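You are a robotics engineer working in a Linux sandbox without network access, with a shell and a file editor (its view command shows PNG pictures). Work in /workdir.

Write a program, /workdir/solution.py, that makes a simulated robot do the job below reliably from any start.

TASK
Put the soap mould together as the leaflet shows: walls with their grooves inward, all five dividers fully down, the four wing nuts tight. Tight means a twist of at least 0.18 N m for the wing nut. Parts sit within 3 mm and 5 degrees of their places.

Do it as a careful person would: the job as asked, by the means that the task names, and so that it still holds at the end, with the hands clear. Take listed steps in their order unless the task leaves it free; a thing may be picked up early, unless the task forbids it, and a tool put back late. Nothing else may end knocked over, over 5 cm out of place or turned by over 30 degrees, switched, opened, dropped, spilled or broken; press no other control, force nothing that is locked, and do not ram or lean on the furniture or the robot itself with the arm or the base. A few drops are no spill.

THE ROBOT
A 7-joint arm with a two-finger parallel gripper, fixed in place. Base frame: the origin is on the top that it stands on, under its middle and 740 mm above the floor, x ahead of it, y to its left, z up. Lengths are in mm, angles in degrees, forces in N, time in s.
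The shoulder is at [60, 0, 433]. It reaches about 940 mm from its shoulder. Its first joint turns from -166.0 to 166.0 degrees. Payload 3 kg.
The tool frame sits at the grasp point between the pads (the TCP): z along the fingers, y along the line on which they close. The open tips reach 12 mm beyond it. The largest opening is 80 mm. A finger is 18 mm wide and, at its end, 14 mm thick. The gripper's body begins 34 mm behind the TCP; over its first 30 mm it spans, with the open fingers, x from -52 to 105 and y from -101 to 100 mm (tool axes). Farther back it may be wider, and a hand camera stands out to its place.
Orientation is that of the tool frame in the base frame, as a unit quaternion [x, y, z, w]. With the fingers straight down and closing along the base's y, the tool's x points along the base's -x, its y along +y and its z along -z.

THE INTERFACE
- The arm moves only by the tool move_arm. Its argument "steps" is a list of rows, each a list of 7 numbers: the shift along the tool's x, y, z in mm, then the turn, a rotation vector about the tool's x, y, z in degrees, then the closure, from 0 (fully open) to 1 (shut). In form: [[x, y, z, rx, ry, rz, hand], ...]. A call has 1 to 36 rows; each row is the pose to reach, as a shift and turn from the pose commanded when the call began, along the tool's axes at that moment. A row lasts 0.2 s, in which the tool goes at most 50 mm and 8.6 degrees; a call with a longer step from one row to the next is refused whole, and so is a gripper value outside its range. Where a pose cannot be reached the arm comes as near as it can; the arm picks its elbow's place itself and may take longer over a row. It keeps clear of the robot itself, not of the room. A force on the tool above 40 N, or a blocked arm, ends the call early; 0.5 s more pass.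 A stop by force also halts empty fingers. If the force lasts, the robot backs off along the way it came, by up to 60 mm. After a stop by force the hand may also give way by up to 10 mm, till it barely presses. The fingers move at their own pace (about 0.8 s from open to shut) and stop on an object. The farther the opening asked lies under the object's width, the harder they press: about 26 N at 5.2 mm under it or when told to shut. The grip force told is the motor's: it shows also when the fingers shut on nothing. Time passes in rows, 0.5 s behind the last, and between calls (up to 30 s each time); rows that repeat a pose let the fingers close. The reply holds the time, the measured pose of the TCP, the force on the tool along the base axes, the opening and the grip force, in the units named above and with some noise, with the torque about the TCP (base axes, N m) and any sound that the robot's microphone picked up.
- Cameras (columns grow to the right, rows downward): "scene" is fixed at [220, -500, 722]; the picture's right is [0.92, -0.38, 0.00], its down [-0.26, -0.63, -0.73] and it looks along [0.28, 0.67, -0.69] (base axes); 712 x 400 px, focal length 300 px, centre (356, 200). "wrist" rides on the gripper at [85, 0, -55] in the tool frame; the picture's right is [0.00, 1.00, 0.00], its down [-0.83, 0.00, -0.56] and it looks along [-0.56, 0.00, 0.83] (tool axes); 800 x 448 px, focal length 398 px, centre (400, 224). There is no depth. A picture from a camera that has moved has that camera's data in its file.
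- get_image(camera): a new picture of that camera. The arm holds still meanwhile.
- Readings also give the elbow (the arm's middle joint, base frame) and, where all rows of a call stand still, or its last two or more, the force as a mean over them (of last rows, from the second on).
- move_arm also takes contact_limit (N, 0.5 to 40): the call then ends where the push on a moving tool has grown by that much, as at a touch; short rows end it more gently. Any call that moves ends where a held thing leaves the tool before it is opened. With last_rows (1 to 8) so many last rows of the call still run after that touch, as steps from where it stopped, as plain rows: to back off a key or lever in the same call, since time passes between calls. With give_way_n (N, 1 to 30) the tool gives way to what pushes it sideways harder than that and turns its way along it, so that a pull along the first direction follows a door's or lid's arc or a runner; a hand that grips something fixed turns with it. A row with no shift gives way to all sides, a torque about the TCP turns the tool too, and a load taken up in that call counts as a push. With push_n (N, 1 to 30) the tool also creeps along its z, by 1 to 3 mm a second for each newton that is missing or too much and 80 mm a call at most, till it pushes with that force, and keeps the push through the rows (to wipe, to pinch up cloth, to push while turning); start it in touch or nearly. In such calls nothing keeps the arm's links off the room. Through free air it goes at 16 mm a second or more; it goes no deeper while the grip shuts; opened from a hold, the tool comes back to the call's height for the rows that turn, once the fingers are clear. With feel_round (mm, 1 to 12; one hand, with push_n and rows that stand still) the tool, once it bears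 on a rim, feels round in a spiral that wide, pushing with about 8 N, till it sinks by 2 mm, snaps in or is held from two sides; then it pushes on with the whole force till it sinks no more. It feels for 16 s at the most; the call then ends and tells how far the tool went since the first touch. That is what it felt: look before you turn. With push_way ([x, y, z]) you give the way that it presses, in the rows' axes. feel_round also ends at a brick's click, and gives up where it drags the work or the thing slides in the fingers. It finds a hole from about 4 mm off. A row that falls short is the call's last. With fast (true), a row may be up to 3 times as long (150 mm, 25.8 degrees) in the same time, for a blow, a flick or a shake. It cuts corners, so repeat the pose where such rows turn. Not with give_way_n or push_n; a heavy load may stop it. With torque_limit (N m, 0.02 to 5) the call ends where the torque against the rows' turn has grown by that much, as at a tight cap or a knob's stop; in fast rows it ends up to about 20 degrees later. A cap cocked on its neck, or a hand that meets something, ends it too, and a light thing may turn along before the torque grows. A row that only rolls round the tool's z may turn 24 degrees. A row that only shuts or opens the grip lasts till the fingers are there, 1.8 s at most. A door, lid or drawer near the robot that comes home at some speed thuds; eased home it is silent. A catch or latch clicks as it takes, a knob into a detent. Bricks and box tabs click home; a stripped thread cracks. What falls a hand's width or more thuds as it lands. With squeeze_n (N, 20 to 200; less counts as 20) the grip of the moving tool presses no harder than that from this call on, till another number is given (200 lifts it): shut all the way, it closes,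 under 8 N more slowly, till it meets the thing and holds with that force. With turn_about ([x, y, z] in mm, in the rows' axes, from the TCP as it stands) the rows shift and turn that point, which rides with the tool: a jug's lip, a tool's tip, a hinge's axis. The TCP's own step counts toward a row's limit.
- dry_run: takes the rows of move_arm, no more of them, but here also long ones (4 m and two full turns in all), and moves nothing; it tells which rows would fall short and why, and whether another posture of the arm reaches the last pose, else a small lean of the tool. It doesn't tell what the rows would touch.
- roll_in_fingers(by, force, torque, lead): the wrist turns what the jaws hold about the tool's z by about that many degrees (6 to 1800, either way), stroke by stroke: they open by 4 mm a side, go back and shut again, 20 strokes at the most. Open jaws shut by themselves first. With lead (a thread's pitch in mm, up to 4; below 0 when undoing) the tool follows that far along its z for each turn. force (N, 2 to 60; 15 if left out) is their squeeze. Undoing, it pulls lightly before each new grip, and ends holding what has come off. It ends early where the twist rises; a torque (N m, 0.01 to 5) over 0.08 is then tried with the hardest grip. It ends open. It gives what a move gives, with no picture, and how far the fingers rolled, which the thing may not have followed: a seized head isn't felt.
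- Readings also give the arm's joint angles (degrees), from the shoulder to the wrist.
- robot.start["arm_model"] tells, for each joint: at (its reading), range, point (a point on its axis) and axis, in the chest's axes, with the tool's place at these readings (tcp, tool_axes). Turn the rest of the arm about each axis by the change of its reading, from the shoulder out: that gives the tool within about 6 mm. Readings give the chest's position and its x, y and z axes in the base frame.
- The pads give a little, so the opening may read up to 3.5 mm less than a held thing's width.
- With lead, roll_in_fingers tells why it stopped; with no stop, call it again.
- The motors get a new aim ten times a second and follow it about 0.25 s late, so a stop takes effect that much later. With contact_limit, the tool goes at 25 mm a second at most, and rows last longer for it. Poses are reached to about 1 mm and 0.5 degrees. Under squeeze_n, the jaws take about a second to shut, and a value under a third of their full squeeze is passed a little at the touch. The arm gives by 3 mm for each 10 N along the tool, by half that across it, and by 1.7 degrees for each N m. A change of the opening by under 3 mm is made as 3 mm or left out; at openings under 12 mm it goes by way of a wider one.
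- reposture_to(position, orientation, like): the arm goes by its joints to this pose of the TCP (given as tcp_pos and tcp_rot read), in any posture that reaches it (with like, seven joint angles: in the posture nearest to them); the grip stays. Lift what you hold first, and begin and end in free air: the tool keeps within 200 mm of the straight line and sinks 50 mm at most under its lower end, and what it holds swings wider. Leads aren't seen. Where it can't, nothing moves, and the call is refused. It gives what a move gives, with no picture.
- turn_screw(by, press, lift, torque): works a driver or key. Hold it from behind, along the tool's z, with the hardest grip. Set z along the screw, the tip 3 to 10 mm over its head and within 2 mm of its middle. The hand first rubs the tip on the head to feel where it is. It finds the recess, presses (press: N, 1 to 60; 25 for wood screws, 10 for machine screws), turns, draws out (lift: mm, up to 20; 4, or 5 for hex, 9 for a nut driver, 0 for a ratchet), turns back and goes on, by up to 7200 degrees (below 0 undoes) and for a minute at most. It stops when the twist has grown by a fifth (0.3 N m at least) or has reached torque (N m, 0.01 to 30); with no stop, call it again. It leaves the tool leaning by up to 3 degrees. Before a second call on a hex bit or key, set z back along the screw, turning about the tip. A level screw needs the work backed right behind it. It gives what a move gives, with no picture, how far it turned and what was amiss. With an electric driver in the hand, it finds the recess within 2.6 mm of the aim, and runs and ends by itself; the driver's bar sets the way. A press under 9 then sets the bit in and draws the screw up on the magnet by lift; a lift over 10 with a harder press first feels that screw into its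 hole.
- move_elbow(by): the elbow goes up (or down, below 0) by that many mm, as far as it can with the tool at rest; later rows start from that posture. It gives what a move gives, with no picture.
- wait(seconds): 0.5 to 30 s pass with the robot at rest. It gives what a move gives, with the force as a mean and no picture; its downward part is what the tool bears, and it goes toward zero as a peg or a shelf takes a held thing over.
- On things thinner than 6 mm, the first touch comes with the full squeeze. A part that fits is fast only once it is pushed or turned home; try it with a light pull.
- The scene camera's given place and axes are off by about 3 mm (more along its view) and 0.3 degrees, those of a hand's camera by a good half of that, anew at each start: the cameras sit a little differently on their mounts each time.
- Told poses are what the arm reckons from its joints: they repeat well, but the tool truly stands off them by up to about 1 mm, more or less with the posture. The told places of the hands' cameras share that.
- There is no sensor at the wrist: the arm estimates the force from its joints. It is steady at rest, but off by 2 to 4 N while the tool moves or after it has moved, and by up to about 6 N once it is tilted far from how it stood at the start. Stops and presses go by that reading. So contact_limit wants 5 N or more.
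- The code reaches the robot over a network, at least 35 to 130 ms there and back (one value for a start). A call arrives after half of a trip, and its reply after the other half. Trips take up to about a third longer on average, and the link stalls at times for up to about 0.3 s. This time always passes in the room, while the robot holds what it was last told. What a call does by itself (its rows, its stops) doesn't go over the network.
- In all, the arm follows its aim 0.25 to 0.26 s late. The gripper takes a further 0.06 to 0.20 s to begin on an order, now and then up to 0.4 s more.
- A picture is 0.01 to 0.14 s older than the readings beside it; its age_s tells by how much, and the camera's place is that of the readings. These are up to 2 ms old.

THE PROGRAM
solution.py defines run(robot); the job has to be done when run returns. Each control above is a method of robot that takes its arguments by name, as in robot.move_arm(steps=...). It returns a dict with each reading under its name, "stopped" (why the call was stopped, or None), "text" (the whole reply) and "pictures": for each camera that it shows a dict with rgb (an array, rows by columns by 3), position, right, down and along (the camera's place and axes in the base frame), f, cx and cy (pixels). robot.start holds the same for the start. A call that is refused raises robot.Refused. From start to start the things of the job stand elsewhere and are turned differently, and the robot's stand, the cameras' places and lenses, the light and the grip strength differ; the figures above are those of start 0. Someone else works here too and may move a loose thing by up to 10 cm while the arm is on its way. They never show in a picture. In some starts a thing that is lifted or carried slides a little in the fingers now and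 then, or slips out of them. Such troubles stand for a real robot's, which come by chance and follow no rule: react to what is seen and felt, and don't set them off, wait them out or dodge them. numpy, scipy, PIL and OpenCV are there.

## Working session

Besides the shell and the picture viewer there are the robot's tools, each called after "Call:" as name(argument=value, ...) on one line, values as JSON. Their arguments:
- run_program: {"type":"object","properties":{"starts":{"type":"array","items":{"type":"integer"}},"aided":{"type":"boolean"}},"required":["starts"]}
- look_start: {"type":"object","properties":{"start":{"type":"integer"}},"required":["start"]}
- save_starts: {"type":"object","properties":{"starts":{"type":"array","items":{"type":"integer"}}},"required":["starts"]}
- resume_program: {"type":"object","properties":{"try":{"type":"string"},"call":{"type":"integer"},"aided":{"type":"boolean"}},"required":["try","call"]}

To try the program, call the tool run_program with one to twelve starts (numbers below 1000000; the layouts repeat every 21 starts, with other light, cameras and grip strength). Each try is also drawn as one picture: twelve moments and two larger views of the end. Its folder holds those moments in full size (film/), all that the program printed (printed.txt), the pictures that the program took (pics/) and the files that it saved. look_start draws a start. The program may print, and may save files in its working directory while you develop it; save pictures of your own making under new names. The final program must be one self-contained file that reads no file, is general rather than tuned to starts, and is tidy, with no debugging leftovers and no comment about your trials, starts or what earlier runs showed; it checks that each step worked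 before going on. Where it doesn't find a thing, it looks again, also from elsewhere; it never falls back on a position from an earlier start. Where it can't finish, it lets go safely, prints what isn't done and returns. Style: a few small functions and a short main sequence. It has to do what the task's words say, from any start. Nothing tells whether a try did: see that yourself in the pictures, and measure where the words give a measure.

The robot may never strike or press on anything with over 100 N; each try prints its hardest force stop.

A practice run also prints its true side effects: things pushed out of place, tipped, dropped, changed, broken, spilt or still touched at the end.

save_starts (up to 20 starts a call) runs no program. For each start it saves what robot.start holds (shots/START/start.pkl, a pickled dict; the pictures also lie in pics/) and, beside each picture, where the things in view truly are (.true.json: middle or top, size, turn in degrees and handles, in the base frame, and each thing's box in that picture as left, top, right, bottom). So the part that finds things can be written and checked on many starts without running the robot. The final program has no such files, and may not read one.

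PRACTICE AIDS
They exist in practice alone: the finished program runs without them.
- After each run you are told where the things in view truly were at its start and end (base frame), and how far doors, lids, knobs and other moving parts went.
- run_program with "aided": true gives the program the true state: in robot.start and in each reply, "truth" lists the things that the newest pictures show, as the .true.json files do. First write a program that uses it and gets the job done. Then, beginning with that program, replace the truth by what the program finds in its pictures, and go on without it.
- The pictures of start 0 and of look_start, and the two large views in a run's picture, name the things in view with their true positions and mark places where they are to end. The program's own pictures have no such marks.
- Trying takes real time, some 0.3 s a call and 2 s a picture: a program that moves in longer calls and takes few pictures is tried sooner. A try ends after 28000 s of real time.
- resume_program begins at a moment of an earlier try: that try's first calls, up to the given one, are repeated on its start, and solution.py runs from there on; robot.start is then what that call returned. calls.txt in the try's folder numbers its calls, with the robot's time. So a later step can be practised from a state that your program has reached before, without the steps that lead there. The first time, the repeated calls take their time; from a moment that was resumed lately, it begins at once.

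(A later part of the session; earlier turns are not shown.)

```bash
cd /workdir; ls; ls runs; wc -l src/*.py dev.py; cat dev.py; cat solution.py
```

```text
__pycache__
dev.py
geo
geo.pkl
lib0.py
m11.pkl
m19.pkl
mont.py
mould.py
nut117.pkl
nut99.pkl
o1.txt
o2.txt
pics
plot.py
rect.py
runs
shots
solution.py
src
start0
summ.py
summ2.py
t1.py
t10.py
t11.py
t12.py
t13.py
t14.py
t15.py
t16.py
t17.py
t18.py
t19.py
t2.py
t20.py
t21.py
t22.py
t23.py
t3.py
t4.py
t5.py
t6.py
t7.py
t8.py
t9.py
002_start1
004_start11
005_start11
006_start11
007_start11
008_start11
009_start11
010_start11
011_start11
012_start0
013_start0
013_start1
013_start10
013_start2
013_start3
013_start4
013_start5
013_start6
013_start7
013_start8
013_start9
014_start11
014_start12
014_start13
014_start14
014_start15
014_start16
014_start17
014_start18
014_start19
014_start20
015_start11
016_start11
017_start11
018_start11
019_start11
020_start11
021_start11
022_start11
023_start11
024_start11
  247 src/a_geometry.py
  171 src/b_vision.py
  185 src/c_arm.py
  102 src/d_find.py
  123 src/e_bench.py
   98 src/f_parts.py
  154 src/g_nuts.py
   92 dev.py
 1172 total
import pickle,sys,time,json,glob,os,importlib
import numpy as np,cv2
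np.set_printoptions(precision=2,suppress=True,linewidth=170)
src=''.join(open(f).read() for f in sorted(glob.glob('/workdir/src/*.py')))
open('/workdir/mould.py','w').write(src)
sys.path.insert(0,'/workdir')
import mould as M
from mould import *
def overlay(view,things,sc=2,crop=None,others=()):
    im=cv2.resize(view.rgb.astype(np.uint8)[...,::-1],None,fx=sc,fy=sc,interpolation=cv2.INTER_CUBIC)
    allpx=[]
    for t in things:
        pts,px,nm=view.edges(t,[o for o in list(things)+list(others) if o is not t])
        allpx.append(px)
        for p in px: cv2.circle(im,tuple(((p+.5)*sc*8-4).round().astype(int)),6,(0,255,0),-1,cv2.LINE_AA,3)
    if crop:
        c=(np.vstack(allpx).mean(0)*sc).astype(int) if len(np.vstack(allpx)) else np.array([400,224])*sc
        im=cv2.getRectSubPix(im,(crop,crop),(float(c[0]),float(c[1])))
    return im
def sheet(ims,cols,name='/workdir/pics/a.png'):
    h=max(i.shape[0] for i in ims); w=max(i.shape[1] for i in ims)
    out=np.zeros((h*((len(ims)+cols-1)//cols),w*cols,3),np.uint8)
    for k,i in enumerate(ims): out[(k//cols)*h:(k//cols)*h+i.shape[0],(k%cols)*w:(k%cols)*w+i.shape[1]]=i
    cv2.imwrite(name,out)
MOUNT0=shift(85,0,-55.3)@turn(y=-34.2)@turn(z=90)
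def mkview(r,mount=MOUNT0):
    p=r['pictures']['wrist']; tool=camera_pose(p)@inv(MOUNT0); tool[:3,3]=r['tcp_pos']
    return View(p,tool,mount,r['opening'])
def bundle(views,things,slacks,reaches=(8,6,4,3,2,2,1.5,1.5),vs=(0.3,0.3,0.3,.03,.03,.03),ms=(3,3,3,.3,.3,.3),others=()):
    n=6*(1+len(things)+len(views))
    sig=np.r_[ms,np.ravel(slacks),np.tile(vs,len(views))]+1e-4; total=np.zeros(n)
    for reach in reaches:
        A=np.diag(1/sig**2); b=-total/sig**2; res=[]
        for i,v in enumerate(views):
            for j,t in enumerate(things):
                pts,nm,off,w=observe(v,t,[o for o in list(things)+list(others) if o is not t],reach)
                if not len(pts): continue
                J=np.zeros((len(pts),n))
                J[:,:6]=-slopes(v,v.camera,carry(inv(v.camera)@t.pose,pts),nm)
                J[:,6+6*j:12+6*j]=slopes(v,t.pose,pts,nm)
                k=6*(1+len(things)+i)
                J[:,k:k+6]=-slopes(v,v.tool,carry(inv(v.tool)@t.pose,pts),nm)
                A+=J.T@(J*w[:,None]); b+=J.T@(w*off); res.append((w*off**2).sum()/w.sum() if w.sum()>0 else 0)
        d=np.linalg.solve(A,b); total+=d
        m=views[0].mount@twist(d[:6])
        for j,t in enumerate(things): t.pose=t.pose@twist(d[6+6*j:12+6*j])
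        for i,v in enumerate(views):
            k=6*(1+len(things)+i); v.mount=m; v.tool=v.tool@twist(d[k:k+6])
    return total.reshape(-1,6),np.sqrt(np.diag(inv(A))).reshape(-1,6),np.sqrt(np.mean(res))
def truth_frame(s):
    T=[t for c in ('scene','wrist') for t in json.load(open(f'/workdir/shots/{s}/pics/000_{c}.true.json'))['things']]
    return frame_from(T),T
def frame_from(ts):
    ts=list({(t['name'],tuple(t['centre'])):t for t in ts}.values())
    ld=[t for t in ts if t['name']=='long divider']; cd=[t for t in ts if t['name']=='cross divider']
    yaw=(ld[0]['yaw']+90) if ld else (cd[0]['yaw']+180)
    R=turn(z=yaw)[:2,:2]
    b=[t for t in ts if t['name']=='mould base']
    if b: o=np.array(b[0]['centre'][:2])
    elif len(ld)==2: o=np.mean([t['centre'][:2] for t in ld],0)-R@[195.5,30]
    else: o=np.mean([t['centre'][:2] for t in cd],0)-R@[-255,61]
    return shift(*o,28)@turn(z=yaw)
def pack(v): return dict(rgb=v.rgb.astype(np.uint8),f=v.focal,cx=v.centre[0]+.5,cy=v.centre[1]+.5,tool=v.tool,mount=v.mount,opening=v.opening)
def unpack(d): return View(d,d['tool'],d['mount'],d['opening'])
def survey(s):
    D=pickle.load(open(f'/workdir/runs/0{13 if s<11 else 14}_start{s}/survey.pkl','rb'))
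    return [unpack(v) for v in D['views']],unpack(D['scene']),shift(z=2)@D['B'],D['truth']
SH={'long wall':LONG_WALL,'end wall':END_WALL,'long divider':LONG_DIVIDER,'cross divider':CROSS_DIVIDER}
def true_things(T):
    return [Thing(SH[t['name']],shift(*t['centre'])@turn(z=t['yaw'])@shift(*-SH[t['name']].middle)) for t in T if t['name'] in SH]
NLOG=[0]
def log(*a,view=None,things=()):
    open('log.txt','a').write(' '.join(('%.2f'%x if isinstance(x,float) else str(x)[:(16 if 'force on the tool changed' in str(x) else 300)]) for x in a)+'\n')
    if view is not None:
        NLOG[0]+=1; cv2.imwrite('v%02d_%s.jpg'%(NLOG[0],a[0]),overlay(view,things,1))
        pickle.dump((pack(view),[([k for k,v in vars(M).items() if v is t.shape][0],t.pose) for t in things]),open('v%02d_%s.pkl'%(NLOG[0],a[0]),'wb'))
M.log=log
def load(path):
    d,ts=pickle.load(open(path,'rb')); return unpack(d),[Thing(getattr(M,n),p) for n,p in ts]
def aided_bench(robot,s):
    a=Arm(robot); V,S,B,T=survey(s%21); b=Bench(a); b.base=Thing(BASE,B); b.loose=true_things([t for t in T if t.get('tilt',0)<30])
    b.leaflet=[Thing(LEAFLET,B@shift(0,-148,-28)@turn(x=29.5))]
    a.line(lifted(a.pose,400)); views=[]
    for x,y,yw,lean in ((150,60,0,20),(60,60,180,15),(20,60,90,0),(-60,60,-60,10)):
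        a.travel(a.facing(carry(B,(x,y,0)),290,heading(B)+yw,lean)); views.append(a.look())
    a.mount=calibrate(views,[b.base],[(5,5,.3,.05,.05,2)]); print('mount',as_row(inv(a.told_mount)@a.mount))
    return b,T
class Resumed:
    def __init__(s,robot,n):
        s.r=robot; st=pickle.load(open(f'/workdir/shots/{n%21}/start.pkl','rb'))
        s.start={**robot.start,**{k:st[k] for k in ('arm_model','chest position','chest axes')},'pictures':robot.get_image(camera='wrist')['pictures']}
    def __getattr__(s,n): return getattr(s.r,n)
import sys; sys.path.insert(0,'/workdir')
from dev import *
def run(robot):
    a=Arm(Resumed(robot,11)); a.mount=a.mount@twist([.73,-.38,0,.02,-.13,.21]); b=Bench(a); b.base=Thing(BASE,shift(500.3,195.3,28)); b.board=b.base.pose@shift(z=-20); b.seated=[(k.shape,s) for k in KINDS for s in k.seats][:7]
    b.leaflet=[Thing(LEAFLET,b.board@shift(0,-148,-8)@turn(x=29.5))]
    b.loose=[Thing(NUT,shift(*p)@resting(NUT,turn(x=99))) for p in ((422,359,0),(479,378,0),(608,354,0),(298,402,0))]+[Thing(CROSS_DIVIDER,shift(245,y,8)) for y in (256,301)]
    for nut in b.loose[:4]:
        for k in range(4):
            try:
                views=look_at_nut(b,nut)
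                if upright_pinch(b,nut) is not None: break
                turn_up(b,nut,views)
            except Trouble as e: log('TROUBLE',e); break
    pickle.dump([n.pose for n in b.loose if n.shape is NUT],open('nuts.pkl','wb'))
```

```bash
cd /workdir; cat src/a_geometry.py src/b_vision.py
```

```text
"""Puts the soap mould together: long walls, end walls, long dividers, cross dividers, wing nuts.

Lengths are in mm and angles in degrees; poses are 4 x 4 matrices in the robot's base frame.
Every part is found and measured by fitting the edges of its model to the hand camera's pictures.
"""
import itertools

import cv2
import numpy as np
from numpy.linalg import inv, norm
from scipy import fft, ndimage
from scipy.spatial import ConvexHull
from scipy.spatial.transform import Rotation


class Trouble(Exception):
    """A step did not work."""


# ---------------------------------------------------------------- poses

def shift(x=0.0, y=0.0, z=0.0):
    pose = np.eye(4)
    pose[:3, 3] = x, y, z
    return pose


def turn(x=0.0, y=0.0, z=0.0):
    pose = np.eye(4)
    pose[:3, :3] = Rotation.from_rotvec([x, y, z], degrees=True).as_matrix()
    return pose


def twist(row):
    """The pose for a shift and a rotation vector."""
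    return shift(*row[:3]) @ turn(*row[3:6])


def as_row(pose):
    return np.r_[pose[:3, 3], Rotation.from_matrix(pose[:3, :3]).as_rotvec(degrees=True)]


def carry(pose, points):
    return np.asarray(points, float) @ pose[:3, :3].T + pose[:3, 3]


def heading(pose):
    return np.degrees(np.arctan2(pose[1, 0], pose[0, 0]))


def tilt(pose):
    return np.degrees(np.arccos(np.clip(pose[2, 2], -1, 1)))


def wrap(angle):
    return (angle + 180) % 360 - 180


def unit(vectors):
    return vectors / np.maximum(norm(vectors, axis=-1, keepdims=True), 1e-9)


# ---------------------------------------------------------------- models

def box(xs, ys, zs):
    return np.array(list(itertools.product(xs, ys, zs)), float)


def ring(x, y, z, radius, count=12):
    angles = np.linspace(0, 2 * np.pi, count + 1)
    return np.c_[x + radius * np.cos(angles), y + radius * np.sin(angles), np.full(count + 1, z)]


def layer(outline, axis, level):
    return np.insert(np.array(outline + outline[:1], float), axis, level, axis=1)


def prism(near, far):
    """The edges of a prism between two closed outlines."""
    return [near, far] + [np.array(pair) for pair in zip(near[:-1], far[:-1])]


def dotted(lines, spacing):
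    """Points along the lines, their tangents, and the widest spacing at which each is still kept."""
    points, tangents, ranks = [np.zeros((0, 3))], [np.zeros((0, 3))], [np.zeros(0)]
    for line in lines:
        for a, b in zip(line[:-1], line[1:]):
            steps = np.arange(int(norm(b - a) / spacing + 0.6))
            points.append(a + (b - a) * (steps[:, None] + 0.5) / max(len(steps), 1))
            tangents.append(np.tile(unit(b - a), (len(steps), 1)))
            offsets = steps - len(steps) // 2
            ranks.append(np.where(offsets, (offsets & -offsets) * spacing, 2 * norm(b - a)))
    return np.vstack(points), np.vstack(tangents), np.concatenate(ranks)


class Shape:
    """Edges that a picture may show, convex solids that hide them, and upright round pieces."""

    def __init__(self, lines, solids, rounds=(), spacing=3.0):
        self.points, self.tangents, _ = dotted(lines, spacing)
        self.dots = dotted(lines, 0.5)
        self.faces = [np.unique(ConvexHull(solid).equations.round(5), axis=0) for solid in solids]
        self.solids, self.corners = solids, np.vstack(solids)
        self.middle = (self.corners.min(0) + self.corners.max(0)) / 2
        self.rounds, self.spacing = rounds, spacing

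    def outline(self, eye):
        """Points and tangents on the edges, with the flanks of the round pieces as seen from eye."""
        kept = self.dots[2] > np.maximum(norm(self.dots[0] - eye, axis=1) * self.spacing / 400, 0.1)
        points, tangents = [self.dots[0][kept]], [self.dots[1][kept]]
        for x, y, (z0, r0), (z1, r1) in self.rounds:
            away = eye[:2] - (x, y)
            reach = (r0 + (r1 - r0) * (eye[2] - z0) / (z1 - z0)) / max(norm(away), 1e-6)
            if abs(reach) >= 1:
                continue
            for side in (-1, 1):
                angle = np.arctan2(away[1], away[0]) + side * np.arccos(reach)
                a, b = (np.array([x + r * np.cos(angle), y + r * np.sin(angle), z]) for z, r in ((z0, r0), (z1, r1)))
                share = np.arange(0.5, (z1 - z0) / self.spacing) * self.spacing / (z1 - z0)
                points.append(a + share[:, None] * (b - a))
                tangents.append(np.tile(unit(b - a), (len(share), 1)))
        return np.vstack(points), np.vstack(tangents)

    def hides(self, points, eye, skin=0.15):
        """For each point: does the line from it to eye pass through the shape?"""
        hidden = np.zeros(len(points), bool)
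        for faces in self.faces:
            depth = points @ faces[:, :3].T + faces[:, 3] + skin
            rate = (eye - points) @ faces[:, :3].T
            cut = -depth / np.where(abs(rate) < 1e-9, 1e-9, rate)
            enter = np.where(rate < -1e-9, cut, 0).max(1).clip(0)
            leave = np.where(rate >= -1e-9, cut, 1).min(1).clip(None, 1)
            hidden |= enter < leave
        return hidden

    def depth(self, points):
        """For each point: about how far it lies outside the shape (below 0: inside)."""
        return np.min([(points @ faces[:, :3].T + faces[:, 3]).max(1) for faces in self.faces], axis=0)


BOARD_TOP, BASE_HEIGHT, WALL_HEIGHT, STUD_HEIGHT, TAB_TOP = 8.0, 20.0, 45.0, 59.0, 61.0
STUD_X, STUD_Y, WALL_Y, END_X, LONG_Y, CROSS_X = 112.0, 74.0, 72.0, 98.5, 21.5, 48.0
STUDS = [(x, y) for x in (STUD_X, -STUD_X) for y in (STUD_Y, -STUD_Y)]


def base_shape():
    """The origin is the middle of the plate's top; its rounded rim shows a little lower."""
    rim = [(-131, -91), (131, -91), (131, 91), (-131, 91)]
    lines = [layer(rim, 2, -1.4)] + [ring(x, y, STUD_HEIGHT, 2.2, 8) for x, y in STUDS]
    solids = [box((-131, 131), (-91, 91), (-BASE_HEIGHT, -1.4))]
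    solids += [np.vstack([ring(x, y, z, 2.9, 8) for z in (0, STUD_HEIGHT - 1)]) for x, y in STUDS]
    return Shape(lines, solids, [(x, y, (0, 3.0), (STUD_HEIGHT - 1, 3.0)) for x, y in STUDS])


def wall_shape(length, thickness, depth, grooves, holes=(), lead=0):
    """The origin is under the middle; the grooves, as (x, width), open toward +y."""
    front, floor, end = thickness / 2, thickness / 2 - depth, length / 2

    def plan(flare):
        corners = [(end, front), (end, -front), (-end, -front), (-end, front)]
        for x, width in grooves:
            half = width / 2 + flare
            corners += [(x - half, front), (x - half, floor), (x + half, floor), (x + half, front)]
        return corners

    lines = prism(layer(plan(0), 2, 0), layer(plan(0), 2, WALL_HEIGHT))
    lines[1] = layer(plan(1), 2, WALL_HEIGHT)
    for upright in lines[2:6]:
        upright[0, 2] = lead
    corners = lines[0][:4]
    tapered, raised = corners - corners * (lead / length, 0, 0), corners + (0, 0, lead)
    lines[0] = np.vstack([tapered[0], raised[:2], tapered[1:3], raised[2:], tapered[3], lines[0][4:-1], tapered[0]])
    lines += [ring(x, y, z, 4.0, 8) for x, y in holes for z in (0, WALL_HEIGHT)]
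    lands = [-end] + [x + side * width / 2 for x, width in grooves for side in (-1, 1)] + [end]
    solids = [box((-end, end), (-front, floor), (0, WALL_HEIGHT))]
    solids += [box(lands[k:k + 2], (floor - 1, front), (0, WALL_HEIGHT)) for k in range(0, len(lands), 2)]
    return Shape(lines, solids)


def divider_shape(length, tabs, top_slots=(), bottom_slots=()):
    """The origin is under the middle."""
    end, top = length / 2, 44.0
    slot = [(-3.5, 0), (-2, 3), (-2, 22), (2, 22), (2, 3), (3.5, 0)]
    lower = [[(x + dx, dz) for dx, dz in slot] for x in bottom_slots]
    upper = [[(x - dx, top - dz) for dx, dz in slot] for x in top_slots]
    upper += [[(x + 14, top), (x + 14, TAB_TOP - 4), (x + 10, TAB_TOP), (x - 10, TAB_TOP),
               (x - 14, TAB_TOP - 4), (x - 14, top)] for x in tabs]
    outline = [(-end, top), (-end, 3), (1.5 - end, 0), *sum(lower, []), (end - 1.5, 0), (end, 3), (end, top)]
    outline += sum(sorted(upper, reverse=True), [])
    lands = [-end] + [x + side * 2 for x in top_slots for side in (-1, 1)] + [end]
    solids = [box((-end, end), (-1.5, 1.5), (0, top / 2))]
    solids += [box(lands[k:k + 2], (-1.5, 1.5), (top / 2 - 1, top)) for k in range(0, len(lands), 2)]
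    solids += [box((x - 14, x + 14), (-1.5, 1.5), (top - 1, TAB_TOP)) for x in tabs]
    return Shape(prism(layer(outline, 1, -1.5), layer(outline, 1, 1.5)), solids)


def nut_shape():
    """The origin is under the boss; the wings spread along x."""
    wing = [(6.6, 1.4), (11.1, 3.0), (16.0, 10.9), (15.5, 16.1), (10.9, 17.0), (5.3, 9.4)]
    lines = [ring(0, 0, 0, 6.9, 24), ring(0, 0, 9.1, 5.5, 20), ring(0, 0, 0, 3.8, 14), ring(0, 0, 9.1, 3.1, 12)]
    solids = [np.vstack([ring(0, 0, 0, 6.9, 16), ring(0, 0, 9.1, 5.5, 16)])]
    for side in (-1, 1):
        faces = [layer([(side * x, z) for x, z in wing], 1, y) for y in (-1.5, 1.5)]
        lines += prism(*faces)
        solids.append(np.vstack(faces))
    return Shape(lines, solids, [(0, 0, (0, 6.9), (9.1, 5.5))], spacing=1.5)


def finger_shape(side):
    """In the tool's axes, from the face of the pad."""
    def slab(x, ys, zs):
        return box((-x, x), side * np.array(ys), zs)
    lines = [np.array([(8.55, side * y, z) for y, z in ((1, 9.65), (9.4, 9.65), (9.4, -5.3), (2, -5.3))]),
             np.array([(-7.95, side * y, -5.85) for y in (2, 7)])]
    stem = np.vstack([slab(8, (8, 14), (-4,)), slab(10.5, (8, 26), (-34,))])
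    return Shape(lines, [slab(7.9, (0, 14), (-5.3, 9.65)) + (0.3, 0, 0), stem], spacing=1.0)


BASE = base_shape()
LONG_WALL = wall_shape(244, 18, 4, [(-END_X, 9), (-CROSS_X, 4), (0, 4), (CROSS_X, 4), (END_X, 9)],
                       [(x, WALL_Y - STUD_Y) for x in (-STUD_X, STUD_X)])
END_WALL = wall_shape(132, 8, 3, [(-LONG_Y, 4), (LONG_Y, 4)], lead=3)
LONG_DIVIDER = divider_shape(194, (-24, 24), top_slots=(-CROSS_X, 0, CROSS_X))
CROSS_DIVIDER = divider_shape(132, (0,), bottom_slots=(-LONG_Y, LONG_Y))
NUT = nut_shape()
FINGERS = {side: finger_shape(side) for side in (-1, 1)}


class Thing:
    """A shape at a pose."""

    def __init__(self, shape, pose):
        self.shape, self.pose = shape, pose

    @property
    def middle(self):
        return carry(self.pose, self.shape.middle)

    def may_hide(self, points, eye):
        """Does its bounding box meet that of the lines from the points to eye, up to its own height?"""
        corners = carry(self.pose, self.shape.corners)
        low, high = corners.min(0) - 2, corners.max(0) + 2
        share = ((high[2] - points[:, 2:]) / np.maximum(eye[2] - points[:, 2:], 1e-6)).clip(0, 1)
        ends = np.vstack([points, points + share * (eye - points)])
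        return (ends.min(0) < high).all() and (ends.max(0) > low).all()


# ---------------------------------------------------------------- pictures and edge fitting

GAMMA = 2.2


def camera_pose(picture):
    pose = shift(*picture["position"])
    axes = np.array([picture["right"], picture["down"], picture["along"]]).T
    pose[:3, :3] = Rotation.from_matrix(axes).as_matrix()
    return pose


class View:
    """One picture, with the pose of the tool and of the camera on it."""

    def __init__(self, picture, tool, mount, opening):
        self.rgb = picture["rgb"].astype(np.float32)
        self.light = cv2.GaussianBlur(self.rgb ** GAMMA, (0, 0), 0.7)
        self.focal, self.centre = picture["f"], np.array([picture["cx"], picture["cy"]]) - 0.5
        self.size = np.array(self.rgb.shape[1::-1])
        self.tool, self.mount, self.opening = tool, mount, opening

    @property
    def fingers(self):
        sides = () if self.opening is None else (-1, 1)
        return [Thing(FINGERS[side], self.tool @ shift(y=side * self.opening / 2)) for side in sides]

    @property
    def camera(self):
        return self.tool @ self.mount

    def project(self, points):
        local = carry(inv(self.camera), points)
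        depth = np.where(local[..., 2:] > 1, local[..., 2:], 1e-3)
        return self.focal * local[..., :2] / depth + self.centre

    def rays(self, pixels):
        flat = (np.asarray(pixels, float) - self.centre) / self.focal
        return unit(np.concatenate([flat, np.ones_like(flat[..., :1])], -1)) @ self.camera[:3, :3].T

    def on_level(self, pixels, height):
        rays, eye = self.rays(pixels), self.camera[:3, 3]
        return eye + rays * (height - eye[2]) / np.minimum(rays[..., 2:], -1e-3)

    def inside(self, pixels, margin=4):
        return ((pixels > margin) & (pixels < self.size - 1 - margin)).all(-1)

    @staticmethod
    def sample(pixels, image):
        flat = pixels.reshape(len(pixels), -1, 2).astype(np.float32)
        values = cv2.remap(image, flat, None, cv2.INTER_LINEAR, borderMode=cv2.BORDER_REPLICATE)
        return values.reshape(pixels.shape[:-1] + image.shape[2:])

    def unhidden(self, others=()):
        """A mask of the picture that is 0 on the fingers and on the other things."""
        mask = np.ones(self.rgb.shape[:2], np.float32)
        for thing in [*self.fingers, *others]:
            for solid in thing.shape.solids:
                corners = self.project(carry(thing.pose, solid)).clip(-9999, 9999)
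                cv2.fillConvexPoly(mask, cv2.convexHull(corners.astype(np.int32)), 0)
        return cv2.erode(mask, np.ones((11, 11)))

    def clear(self, points, others, skin=-1.0):
        """For each point: is it in the picture, with no finger or other thing before it?"""
        seen = self.inside(self.project(points))
        for other in others:
            if seen.any() and other.may_hide(points[seen], self.camera[:3, 3]):
                back = inv(other.pose)
                seen[seen] = ~other.shape.hides(carry(back, points[seen]), carry(back, self.camera[:3, 3]), skin)
        return seen

    def edges(self, thing, others=(), bare=False):
        """The thing's visible edge points: in its own frame, as pixels, and their normals in the picture."""
        eye = carry(inv(thing.pose), self.camera[:3, 3])
        points, tangents = thing.shape.outline(eye)
        placed = carry(thing.pose, points)
        pixels = self.project(placed)
        along = self.project(carry(thing.pose, points + tangents * 0.1)) - pixels
        seen = ~thing.shape.hides(points, eye) & (norm(np.cross(unit(points - eye), tangents), axis=1) > 0.2)
        if not bare:
            seen[seen] = self.clear(placed[seen], [f for f in self.fingers if f.shape is not thing.shape])
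            seen[seen] = self.clear(placed[seen], [other for other in others if other is not thing], skin=0.4)
        along = unit(along[seen])
        return points[seen], pixels[seen], np.c_[-along[:, 1], along[:, 0]]

    def contrast(self, pixels, normals, reach):
        """Offsets along the normals, how steeply the light changes there, and how clear a step that is (0 to 1)."""
        offsets = np.arange(-reach - 4, reach + 4.1, 0.5)
        tangents = np.c_[normals[:, 1], -normals[:, 0]]
        grid = (pixels[:, None, None] + offsets[None, :, None, None] * normals[:, None, None]
                + np.array([-1.5, 0, 1.5])[None, None, :, None] * tangents[:, None, None])
        light = self.sample(grid, self.light).mean(2)
        colours = light ** (1 / GAMMA)
        slope = colours[:, 2:] - colours[:, :-2]
        sharp = norm(slope[:, 6:-6] - (slope[:, :-12] + slope[:, 12:]) / 2, axis=2)
        step = np.minimum(norm(slope[:, 6:-6], axis=2), sharp)
        level = 1.5 + 0.025 * norm(colours[:, 7:-7], axis=2)
        return offsets[7:-7], norm(light[:, 8:-6] - light[:, 6:-8], axis=2), step ** 2 / (step ** 2 + level ** 2)

    def match(self, pixels, normals, reach):
        """For each edge point the likeliest step in the picture: its offset and its weight."""
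        offsets, steep, quality = self.contrast(pixels, normals, reach + 0.5)
        peak = (steep[:, 1:-1] >= steep[:, :-2]) & (steep[:, 1:-1] > steep[:, 2:])
        worth = peak * quality[:, 1:-1] * np.exp(-(offsets[1:-1] / reach) ** 2)
        rows, best = np.arange(len(pixels)), worth.argmax(1) + 1
        before, at, after = (steep[rows, best + k] for k in (-1, 0, 1))
        fine = (0.25 * (after - before) / np.maximum(2 * at - before - after, 1e-6)).clip(-0.25, 0.25)
        return offsets[best] + fine, quality[rows, best] * peak.any(1)


def slopes(view, pose, points, normals):
    """How far edge points move along their normals for small shifts and turns of their own frame."""
    relative = inv(view.camera) @ pose
    local = carry(relative, points)
    pull = np.c_[normals, -(normals * local[:, :2]).sum(1) / local[:, 2]] * view.focal / local[:, 2:]
    own = pull @ relative[:3, :3]
    return np.c_[own, np.radians(np.cross(points, own))]


def observe(view, thing, others, reach):
    """Edge points with their normals, the offsets to the picture's edges and robust weights."""
    points, pixels, normals = view.edges(thing, others)
    if not len(points):
        return points, normals, np.zeros(0), np.zeros(0)
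    offsets, quality = view.match(pixels, normals, reach)
    return points, normals, offsets, quality / (1 + (offsets / (0.45 * reach)) ** 2)


def fit(thing, views, slack, others=(), reaches=(6, 4, 3, 2, 1.5, 1.5)):
    """Moves the thing onto the pictures' edges; slack is the doubt in its six own coordinates."""
    first, stiffness = thing.pose, 1 / np.square(np.array(slack, float) + 1e-4)
    for reach in reaches:
        matrix, right = np.diag(stiffness), -stiffness * as_row(inv(first) @ thing.pose)
        for view in views:
            points, normals, offsets, weights = observe(view, thing, others, reach)
            rows = slopes(view, thing.pose, points, normals)
            matrix, right = matrix + rows.T @ (rows * weights[:, None]), right + rows.T @ (weights * offsets)
        thing.pose = thing.pose @ twist(np.linalg.solve(matrix, right))
    return support(thing, views, others)


def support(thing, views, others=(), reach=1.5):
    """The share of the thing's visible edges that the pictures bear out."""
    weights = np.concatenate([observe(view, thing, others, reach)[3] for view in views])
    return weights.sum() / (len(weights) + 10)


def calibrate(views, things, slacks, reaches=(8, 6, 4, 3, 2, 2, 1.5, 1.5)):
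    """Fits the things, the camera's mount and a small error of each view's pose together; returns the mount."""
    doubt = np.r_[3, 3, 3, 0.3, 0.3, 0.3, np.ravel(slacks), np.tile((0.3, 0.3, 0.3, 0.03, 0.03, 0.03), len(views))] + 1e-4
    moved = np.zeros(len(doubt))
    for reach in reaches:
        matrix, right = np.diag(1 / doubt ** 2), -moved / doubt ** 2
        for (i, view), (j, thing) in itertools.product(enumerate(views, len(things) + 1), enumerate(things, 1)):
            points, normals, offsets, weights = observe(view, thing, things, reach)
            rows = np.zeros((len(points), len(doubt) // 6, 6))
            rows[:, j] = slopes(view, thing.pose, points, normals)
            for k, frame in ((0, view.camera), (i, view.tool)):
                rows[:, k] = -slopes(view, frame, carry(inv(frame) @ thing.pose, points), normals)
            rows = rows.reshape(len(points), len(doubt))
            matrix, right = matrix + rows.T @ (rows * weights[:, None]), right + rows.T @ (weights * offsets)
        change = np.linalg.solve(matrix, right)
        moved += change
        steps = [twist(row) for row in change.reshape(-1, 6)]
        for thing, step in zip(things, steps[1:]):
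            thing.pose = thing.pose @ step
        for view, step in zip(views, steps[len(things) + 1:]):
            view.tool, view.mount = view.tool @ step, view.mount @ steps[0]
    return views[0].mount
```

```bash
cd /workdir; cat src/c_arm.py src/d_find.py
```

```text
# ---------------------------------------------------------------- the arm

DOWN = turn(y=180)
SHOULDER = np.array([60.0, 0.0])
CRUISE = 135.0


def bearing(point):
    """The direction from the arm's first axis to a point."""
    return np.degrees(np.arctan2(point[1] - SHOULDER[1], point[0] - SHOULDER[0]))


def between(first, last, share):
    row = as_row(inv(first) @ last)
    return first @ twist(row * share)


def gap(first, last):
    """How far two poses are apart, a degree counting as 2 mm."""
    return norm(as_row(inv(first) @ last) * (1, 1, 1, 2, 2, 2))


def lifted(pose, height):
    return shift(z=max(height - pose[2, 3], 0)) @ pose


def straight(first, last, step=45.0):
    """Poses on the straight way, a row apart."""
    row = as_row(inv(first) @ last)
    count = int(max(norm(row[:3]) / step, norm(row[3:]) / 8.0)) + 1
    return [between(first, last, (k + 1) / count) for k in range(count)]


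class Chain:
    """The arm's kinematics."""

    def __init__(self, start):
        model = start["arm_model"]
        chest = shift(*start["chest position"])
        chest[:3, :3] = np.array(start["chest axes"]).T
        self.known, (self.low, self.high) = np.array(model["at"]), np.array(model["range"]).T
        self.points, self.axes = carry(chest, model["point"]), unit(np.array(model["axis"]) @ chest[:3, :3].T)
        self.tool = shift(*model["tcp"])
        self.tool[:3, :3] = Rotation.from_matrix(np.array(model["tool_axes"]).T).as_matrix()
        self.tool = chest @ self.tool

    def forward(self, joints):
        """The tool's pose, and a point on each joint's axis with its direction."""
        turns = Rotation.from_rotvec(self.axes * (joints - self.known)[:, None], degrees=True).as_matrix()
        links = np.tile(np.eye(4), (8, 1, 1))
        links[1:, :3, :3], links[1:, :3, 3] = turns, self.points - np.einsum("kij,kj->ki", turns, self.points)
        for k in range(1, 8):
            links[k] = links[k - 1] @ links[k]
        axes = np.einsum("kij,kj->ki", links[:7, :3, :3], self.axes)
        points = np.einsum("kij,kj->ki", links[:7, :3, :3], self.points) + links[:7, :3, 3]
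        return links[7] @ self.tool, points, axes

    def may_reach(self, goal):
        """A quick test: can the wrist's middle be near enough to the shoulder?"""
        away = carry(inv(goal), self.points[0]) + (0, 0, 210)
        return np.hypot(np.hypot(*away[:2]) - 88, away[2]) < 722

    def solve(self, goal, near=None, margin=3.0):
        """Joint angles for a pose with the elbow up, or None."""
        if near is None:
            yaw = np.degrees(np.arctan2(-goal[1, 0] - goal[0, 1], goal[1, 1] - goal[0, 0]))
            middle = (self.low[6] + self.high[6]) / 2
            side = bearing(carry(goal, (0, 0, -200)))
            near = np.array([side, 20, 0, 110, 0, 50, wrap(side - yaw - middle) + middle])
        joints = np.clip(near, self.low + margin, self.high - margin)
        for _ in range(40):
            tool, points, axes = self.forward(joints)
            miss = np.r_[goal[:3, 3] - tool[:3, 3], 200 * Rotation.from_matrix(goal[:3, :3] @ tool[:3, :3].T).as_rotvec()]
            if norm(miss) < 0.3 and abs(joints[2]) < 0.5:
                return joints
            rates = np.vstack([np.cross(axes, tool[:3, 3] - points).T, 200 * axes.T, 200 * np.eye(7)[2]])
            miss = np.r_[miss, -200 * np.radians(joints[2])]
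            change = np.degrees(rates.T @ np.linalg.solve(rates @ rates.T + 60 * np.eye(7), miss))
            joints = np.clip(joints + change * min(1, 20 / abs(change).max()), self.low + margin, self.high - margin)
        return None


class Arm:
    """Moves the robot, takes its pictures and keeps its latest readings."""

    def __init__(self, robot):
        self.robot, self.chain, self.closure = robot, Chain(robot.start), 0.0
        self.note(robot.start)
        self.told_mount = self.mount = inv(self.pose) @ camera_pose(robot.start["pictures"]["wrist"])

    def note(self, reply, aim=None):
        """Keeps a reply's readings, and the aim from which the next rows will count."""
        self.pose = shift(*reply["tcp_pos"])
        self.pose[:3, :3] = Rotation.from_quat(reply["tcp_rot"]).as_matrix()
        self.joints, self.opening = np.array(reply["joint angles"]), reply["opening"]
        self.force, self.reply = np.array(reply["ft_force"]), reply
        lost = aim is None or reply["stopped"] or gap(aim, self.pose) > 2.5
        self.aim = self.pose if lost else between(aim, self.pose, 0.25)
        return reply["stopped"]

    def follow(self, poses, **options):
        """Goes through the poses; returns why it stopped early, or None."""
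        for first in range(0, len(poses), 20):
            rows = [as_row(inv(self.aim) @ pose).round(1) for pose in poses[first:first + 20]]
            reply = self.robot.move_arm(steps=[[*map(float, row), self.closure] for row in rows], **options)
            if self.note(reply, self.aim @ twist(rows[-1])):
                return reply["stopped"]
        return None

    def line(self, goal, step=45.0, **options):
        return self.follow(straight(self.aim, goal, step), **options)

    def jaws(self, opening, **options):
        self.closure = round(float(np.clip(1 - opening / 80, 0, 1)), 2)
        return self.follow([self.aim], **options)

    def arc(self, goal):
        """Poses on the way that turns all joints evenly, never below its ends."""
        last = self.chain.solve(goal)
        if last is None:
            raise Trouble("a pose is out of reach")
        first = self.chain.solve(self.aim, self.joints)
        first = self.joints if first is None else first
        ends, poses = [self.chain.forward(joints)[0] for joints in (first, last)], [self.aim]
        count, hop = int(abs(last - first).max()) + 1, min(20, gap(self.aim, goal) / 15)
        for share in np.arange(1, count + 1) / count:
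            pose = self.chain.forward(first + (last - first) * share)[0]
            pose = pose @ between(inv(ends[0]) @ self.aim, inv(ends[1]) @ goal, share)
            pose[2, 3] = self.aim[2, 3] + (goal[2, 3] - self.aim[2, 3]) * share + hop * np.sin(np.pi * share)
            row = as_row(inv(poses[-1]) @ pose)
            if share == 1 or max(norm(row[:3]) / 30, norm(row[3:]) / 6.0) > 1:
                poses += straight(poses[-1], pose)
        return poses[1:], last

    def travel(self, goal, cruise=CRUISE):
        """Up, across and down to goal."""
        if self.aim[2, 3] < cruise - 5:
            self.checked(self.line(lifted(self.aim, cruise)))
        poses, joints = self.arc(lifted(goal, cruise))
        self.checked(self.follow(poses))
        if self.reply["elbow"][2] < self.chain.forward(joints)[1][3, 2] - 5:
            log("elbow", self.joints, joints, self.reply["elbow"], self.chain.forward(joints)[1][3])
            self.note(self.robot.move_elbow(by=200), self.aim)
            log("  now", self.joints, self.reply["elbow"], gap(self.pose, self.aim))
        if gap(self.pose, goal) > 2.5:
            self.checked(self.line(goal))
        if gap(self.pose, goal) > 5:
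            raise Trouble("the arm fell short of a pose")

    def settle(self, goal, reach=0.0, tolerance=0.35):
        """Comes to goal afresh until points reach mm along the tool's x are that close to their places."""
        for attempt in range(12):
            jog = goal @ twist(np.array([1.3, 1.4, 0, 0.6, 0.7, 0.8]) * np.cos(attempt * np.arange(2, 8))) @ shift(z=-2)
            self.checked(self.follow(straight(self.aim, jog) + [goal]))
            ends = [(reach, 0, 35), (-reach, 0, 35)]
            if abs(carry(self.pose, ends) - carry(goal, ends))[:, :2].max() < tolerance * (1 + attempt / 12):
                break
        return attempt

    @staticmethod
    def checked(stopped):
        if stopped:
            raise Trouble(f"the arm was stopped: {stopped}")

    def look(self):
        picture = self.robot.get_image(camera="wrist")["pictures"]["wrist"]
        tool = camera_pose(picture) @ inv(self.told_mount)
        tool[:3, 3] = self.pose[:3, 3]
        return View(picture, tool, self.mount, self.opening)

    def facing(self, target, distance, yaw, lean=0.0):
        """The tool's pose for a picture of target; lean is the line of sight's angle from the vertical."""
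        camera = shift(*target) @ turn(z=yaw) @ DOWN @ turn(y=-lean) @ turn(z=90) @ shift(z=-distance)
        return camera @ inv(self.mount)




def reachable(arm, poses):
    joints = None
    for pose in poses:
        joints = arm.chain.solve(pose, joints)
        if joints is None:
            return False
    return True
# ---------------------------------------------------------------- finding things

def plan_views(views, centre, radius, height, cell, others=()):
    """A grid on a level round centre, and each view's colours there with where they are valid."""
    steps = np.arange(-radius, radius, cell)
    grid = np.stack([*np.meshgrid(centre[0] + steps, centre[1] + steps), np.full((len(steps),) * 2, height)], -1)
    maps = []
    for view in views:
        pixels = view.project(grid).clip(-50, 5000)
        valid = view.inside(pixels) & (view.sample(pixels, view.unhidden(others)) > 0.9)
        maps.append((view.sample(pixels, view.light) ** (1 / GAMMA), valid))
    return grid, maps


def edge_field(colours, faint=0.02):
    """Edges as complex numbers: the angle is twice the normal's, the size goes up to 1."""
    light = np.log(colours + 20)
    slope = (cv2.Sobel(light, -1, 1, 0) + 1j * cv2.Sobel(light, -1, 0, 1)) / 8
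    return np.square(slope).sum(2) / (np.square(abs(slope)).sum(2) + 3 * faint ** 2)


def likeness(colours, hue):
    """How clearly colours have this hue (0 to 1); no hue means any colour."""
    if hue is None:
        return np.ones(colours.shape[:-1])
    chroma = colours @ np.exp(2j * np.pi * np.arange(3) / 3) / (colours.max(-1) + 10)
    return ((abs(chroma) - 0.15) / 0.1).clip(0, 1) * ((26 - abs(wrap(np.angle(chroma, deg=True) - hue))) / 8).clip(0, 1)


def peaks(image, apart, count):
    """The places of the highest local peaks."""
    found = np.argwhere((image >= ndimage.maximum_filter(image, 2 * apart + 1)) & (image > 0.01))
    return sorted(map(tuple, found), key=lambda at: -image[at])[:count]


def outline_matches(shape, rest, hue, views, centre, radius, count, cell=2.0):
    """Poses, turned from rest about the vertical, at which the shape's top outline best matches the pictures."""
    points, tangents = carry(rest, shape.points), shape.tangents @ rest[:3, :3].T
    level = abs(tangents[:, 2]) < 0.1
    heights = points[level, 2].round()
    height = max(set(heights), key=lambda h: (heights == h).sum() + 2 * (h - heights.min()))
    top, middle = level & (abs(points[:, 2] - height) < 1), carry(rest, shape.middle)
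    spots, normals = (points[top, :2] - middle[:2]) @ (1, 1j) / cell, tangents[top, :2] @ (1j, -1)
    grid, maps = plan_views(views, centre, fft.next_fast_len(int(radius + 150)), height, cell)
    field = sum(edge_field(colours) * ndimage.maximum_filter(likeness(colours, hue), 3) * valid for colours, valid in maps)
    field = ndimage.gaussian_filter(field / (sum(valid for _, valid in maps) + 0.3), 0.8)
    spectrum, best, yaws = fft.fft2(field.astype(np.complex64)), np.zeros(field.shape), np.zeros(field.shape)
    for yaw in range(0, 180, 2):
        spin, kernel = np.exp(1j * np.radians(yaw)), np.zeros(field.shape, np.complex64)
        at = np.round(spots * spin)
        np.add.at(kernel, (at.imag.astype(int), at.real.astype(int)), np.square(normals * spin) / len(at))
        score = fft.ifft2(spectrum * fft.fft2(kernel).conj()).real
        yaws[score > best], best = yaw, np.maximum(score, best)
    best[norm(grid[..., :2] - centre[:2], axis=2) > radius] = 0
    return [shift(*grid[at][:2]) @ turn(z=yaws[at]) @ shift(*-middle[:2]) @ rest for at in peaks(best, 3, count)]


def specks(views, centre, radius, height, others, count):
    """Places where the pictures show something small, with edges in all directions."""
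    grid, maps = plan_views(views, centre, radius, height, 1.0, others)
    total = 0
    for colours, valid in maps:
        field = edge_field(colours, 0.03) * valid
        total = total + (ndimage.gaussian_filter(abs(field), 6) - abs(ndimage.gaussian_filter(field, 6))) * valid
    score = ndimage.gaussian_filter(total / (sum(valid for _, valid in maps) + 0.3), 2)
    return [(grid[at], score[at]) for at in peaks(score, 12, count)]


def resting(shape, rotation, ground=BOARD_TOP):
    """The shape so turned, lying on the ground with its middle over the origin."""
    middle = carry(rotation, shape.middle)
    return shift(-middle[0], -middle[1], ground - carry(rotation, shape.corners)[:, 2].min()) @ rotation


NUT_RESTS = [turn(x=tilted) @ turn(z=rolled) for tilted, rolled in
             ((0, 0), (99, 0), (117, 0), (94, 17), (94, -17), (142, 0), (142, 31), (142, -31), (178, 0))]


def fit_nut(spot, views, others, grounds=(BOARD_TOP, 0)):
    """The nut near spot in the pose that suits the pictures best, and its support."""
    views = [view for view in views if view.clear(np.array([spot]), others)[0]]
    views = sorted(views, key=lambda view: norm(view.camera[:3, 3] - spot))[:4]
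    if not views:
        return None, 0.0
    scales = [view.focal / norm(view.camera[:3, 3] - spot) for view in views]
    steps = np.arange(-6, 6.1, 1.2)
    offsets = box(steps, steps, grounds)
    fields = [ndimage.gaussian_filter(edge_field(view.rgb, 0.03), 0.8 * scale) * scale for view, scale in zip(views, scales)]
    fields = [np.dstack([field.real, field.imag]).astype(np.float32) for field in fields]
    guesses = []
    for rest, yaw in itertools.product(NUT_RESTS, range(0, 360, 12)):
        pose, scores = shift(*spot[:2]) @ turn(z=yaw) @ resting(NUT, rest, 0), 0
        for view, field in zip(views, fields):
            points, _, normals = (values[::2] for values in view.edges(Thing(NUT, pose), bare=True))
            found = view.sample(view.project(carry(pose, points) + offsets[:, None]), field) @ (1, 1j)
            scores = scores + (found * np.square(normals @ (1, -1j))).real.mean(1)
        guesses += [(scores[at].max(), shift(*offsets[at][scores[at].argmax()]) @ pose)
                    for at in (offsets[:, 2] == ground for ground in grounds)]
    nuts = [Thing(NUT, pose) for _, pose in sorted(guesses, key=lambda guess: -guess[0])[:16]]
    reaches = np.maximum(np.mean(scales) * np.array([2.5, 2, 1.5, 1, 1, 0, 0]), 1.5)
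    scores = [fit(nut, views, (3, 3, 3, 15, 15, 15), others, reaches) for nut in nuts]
    return nuts[np.argmax(scores)], max(scores)
```

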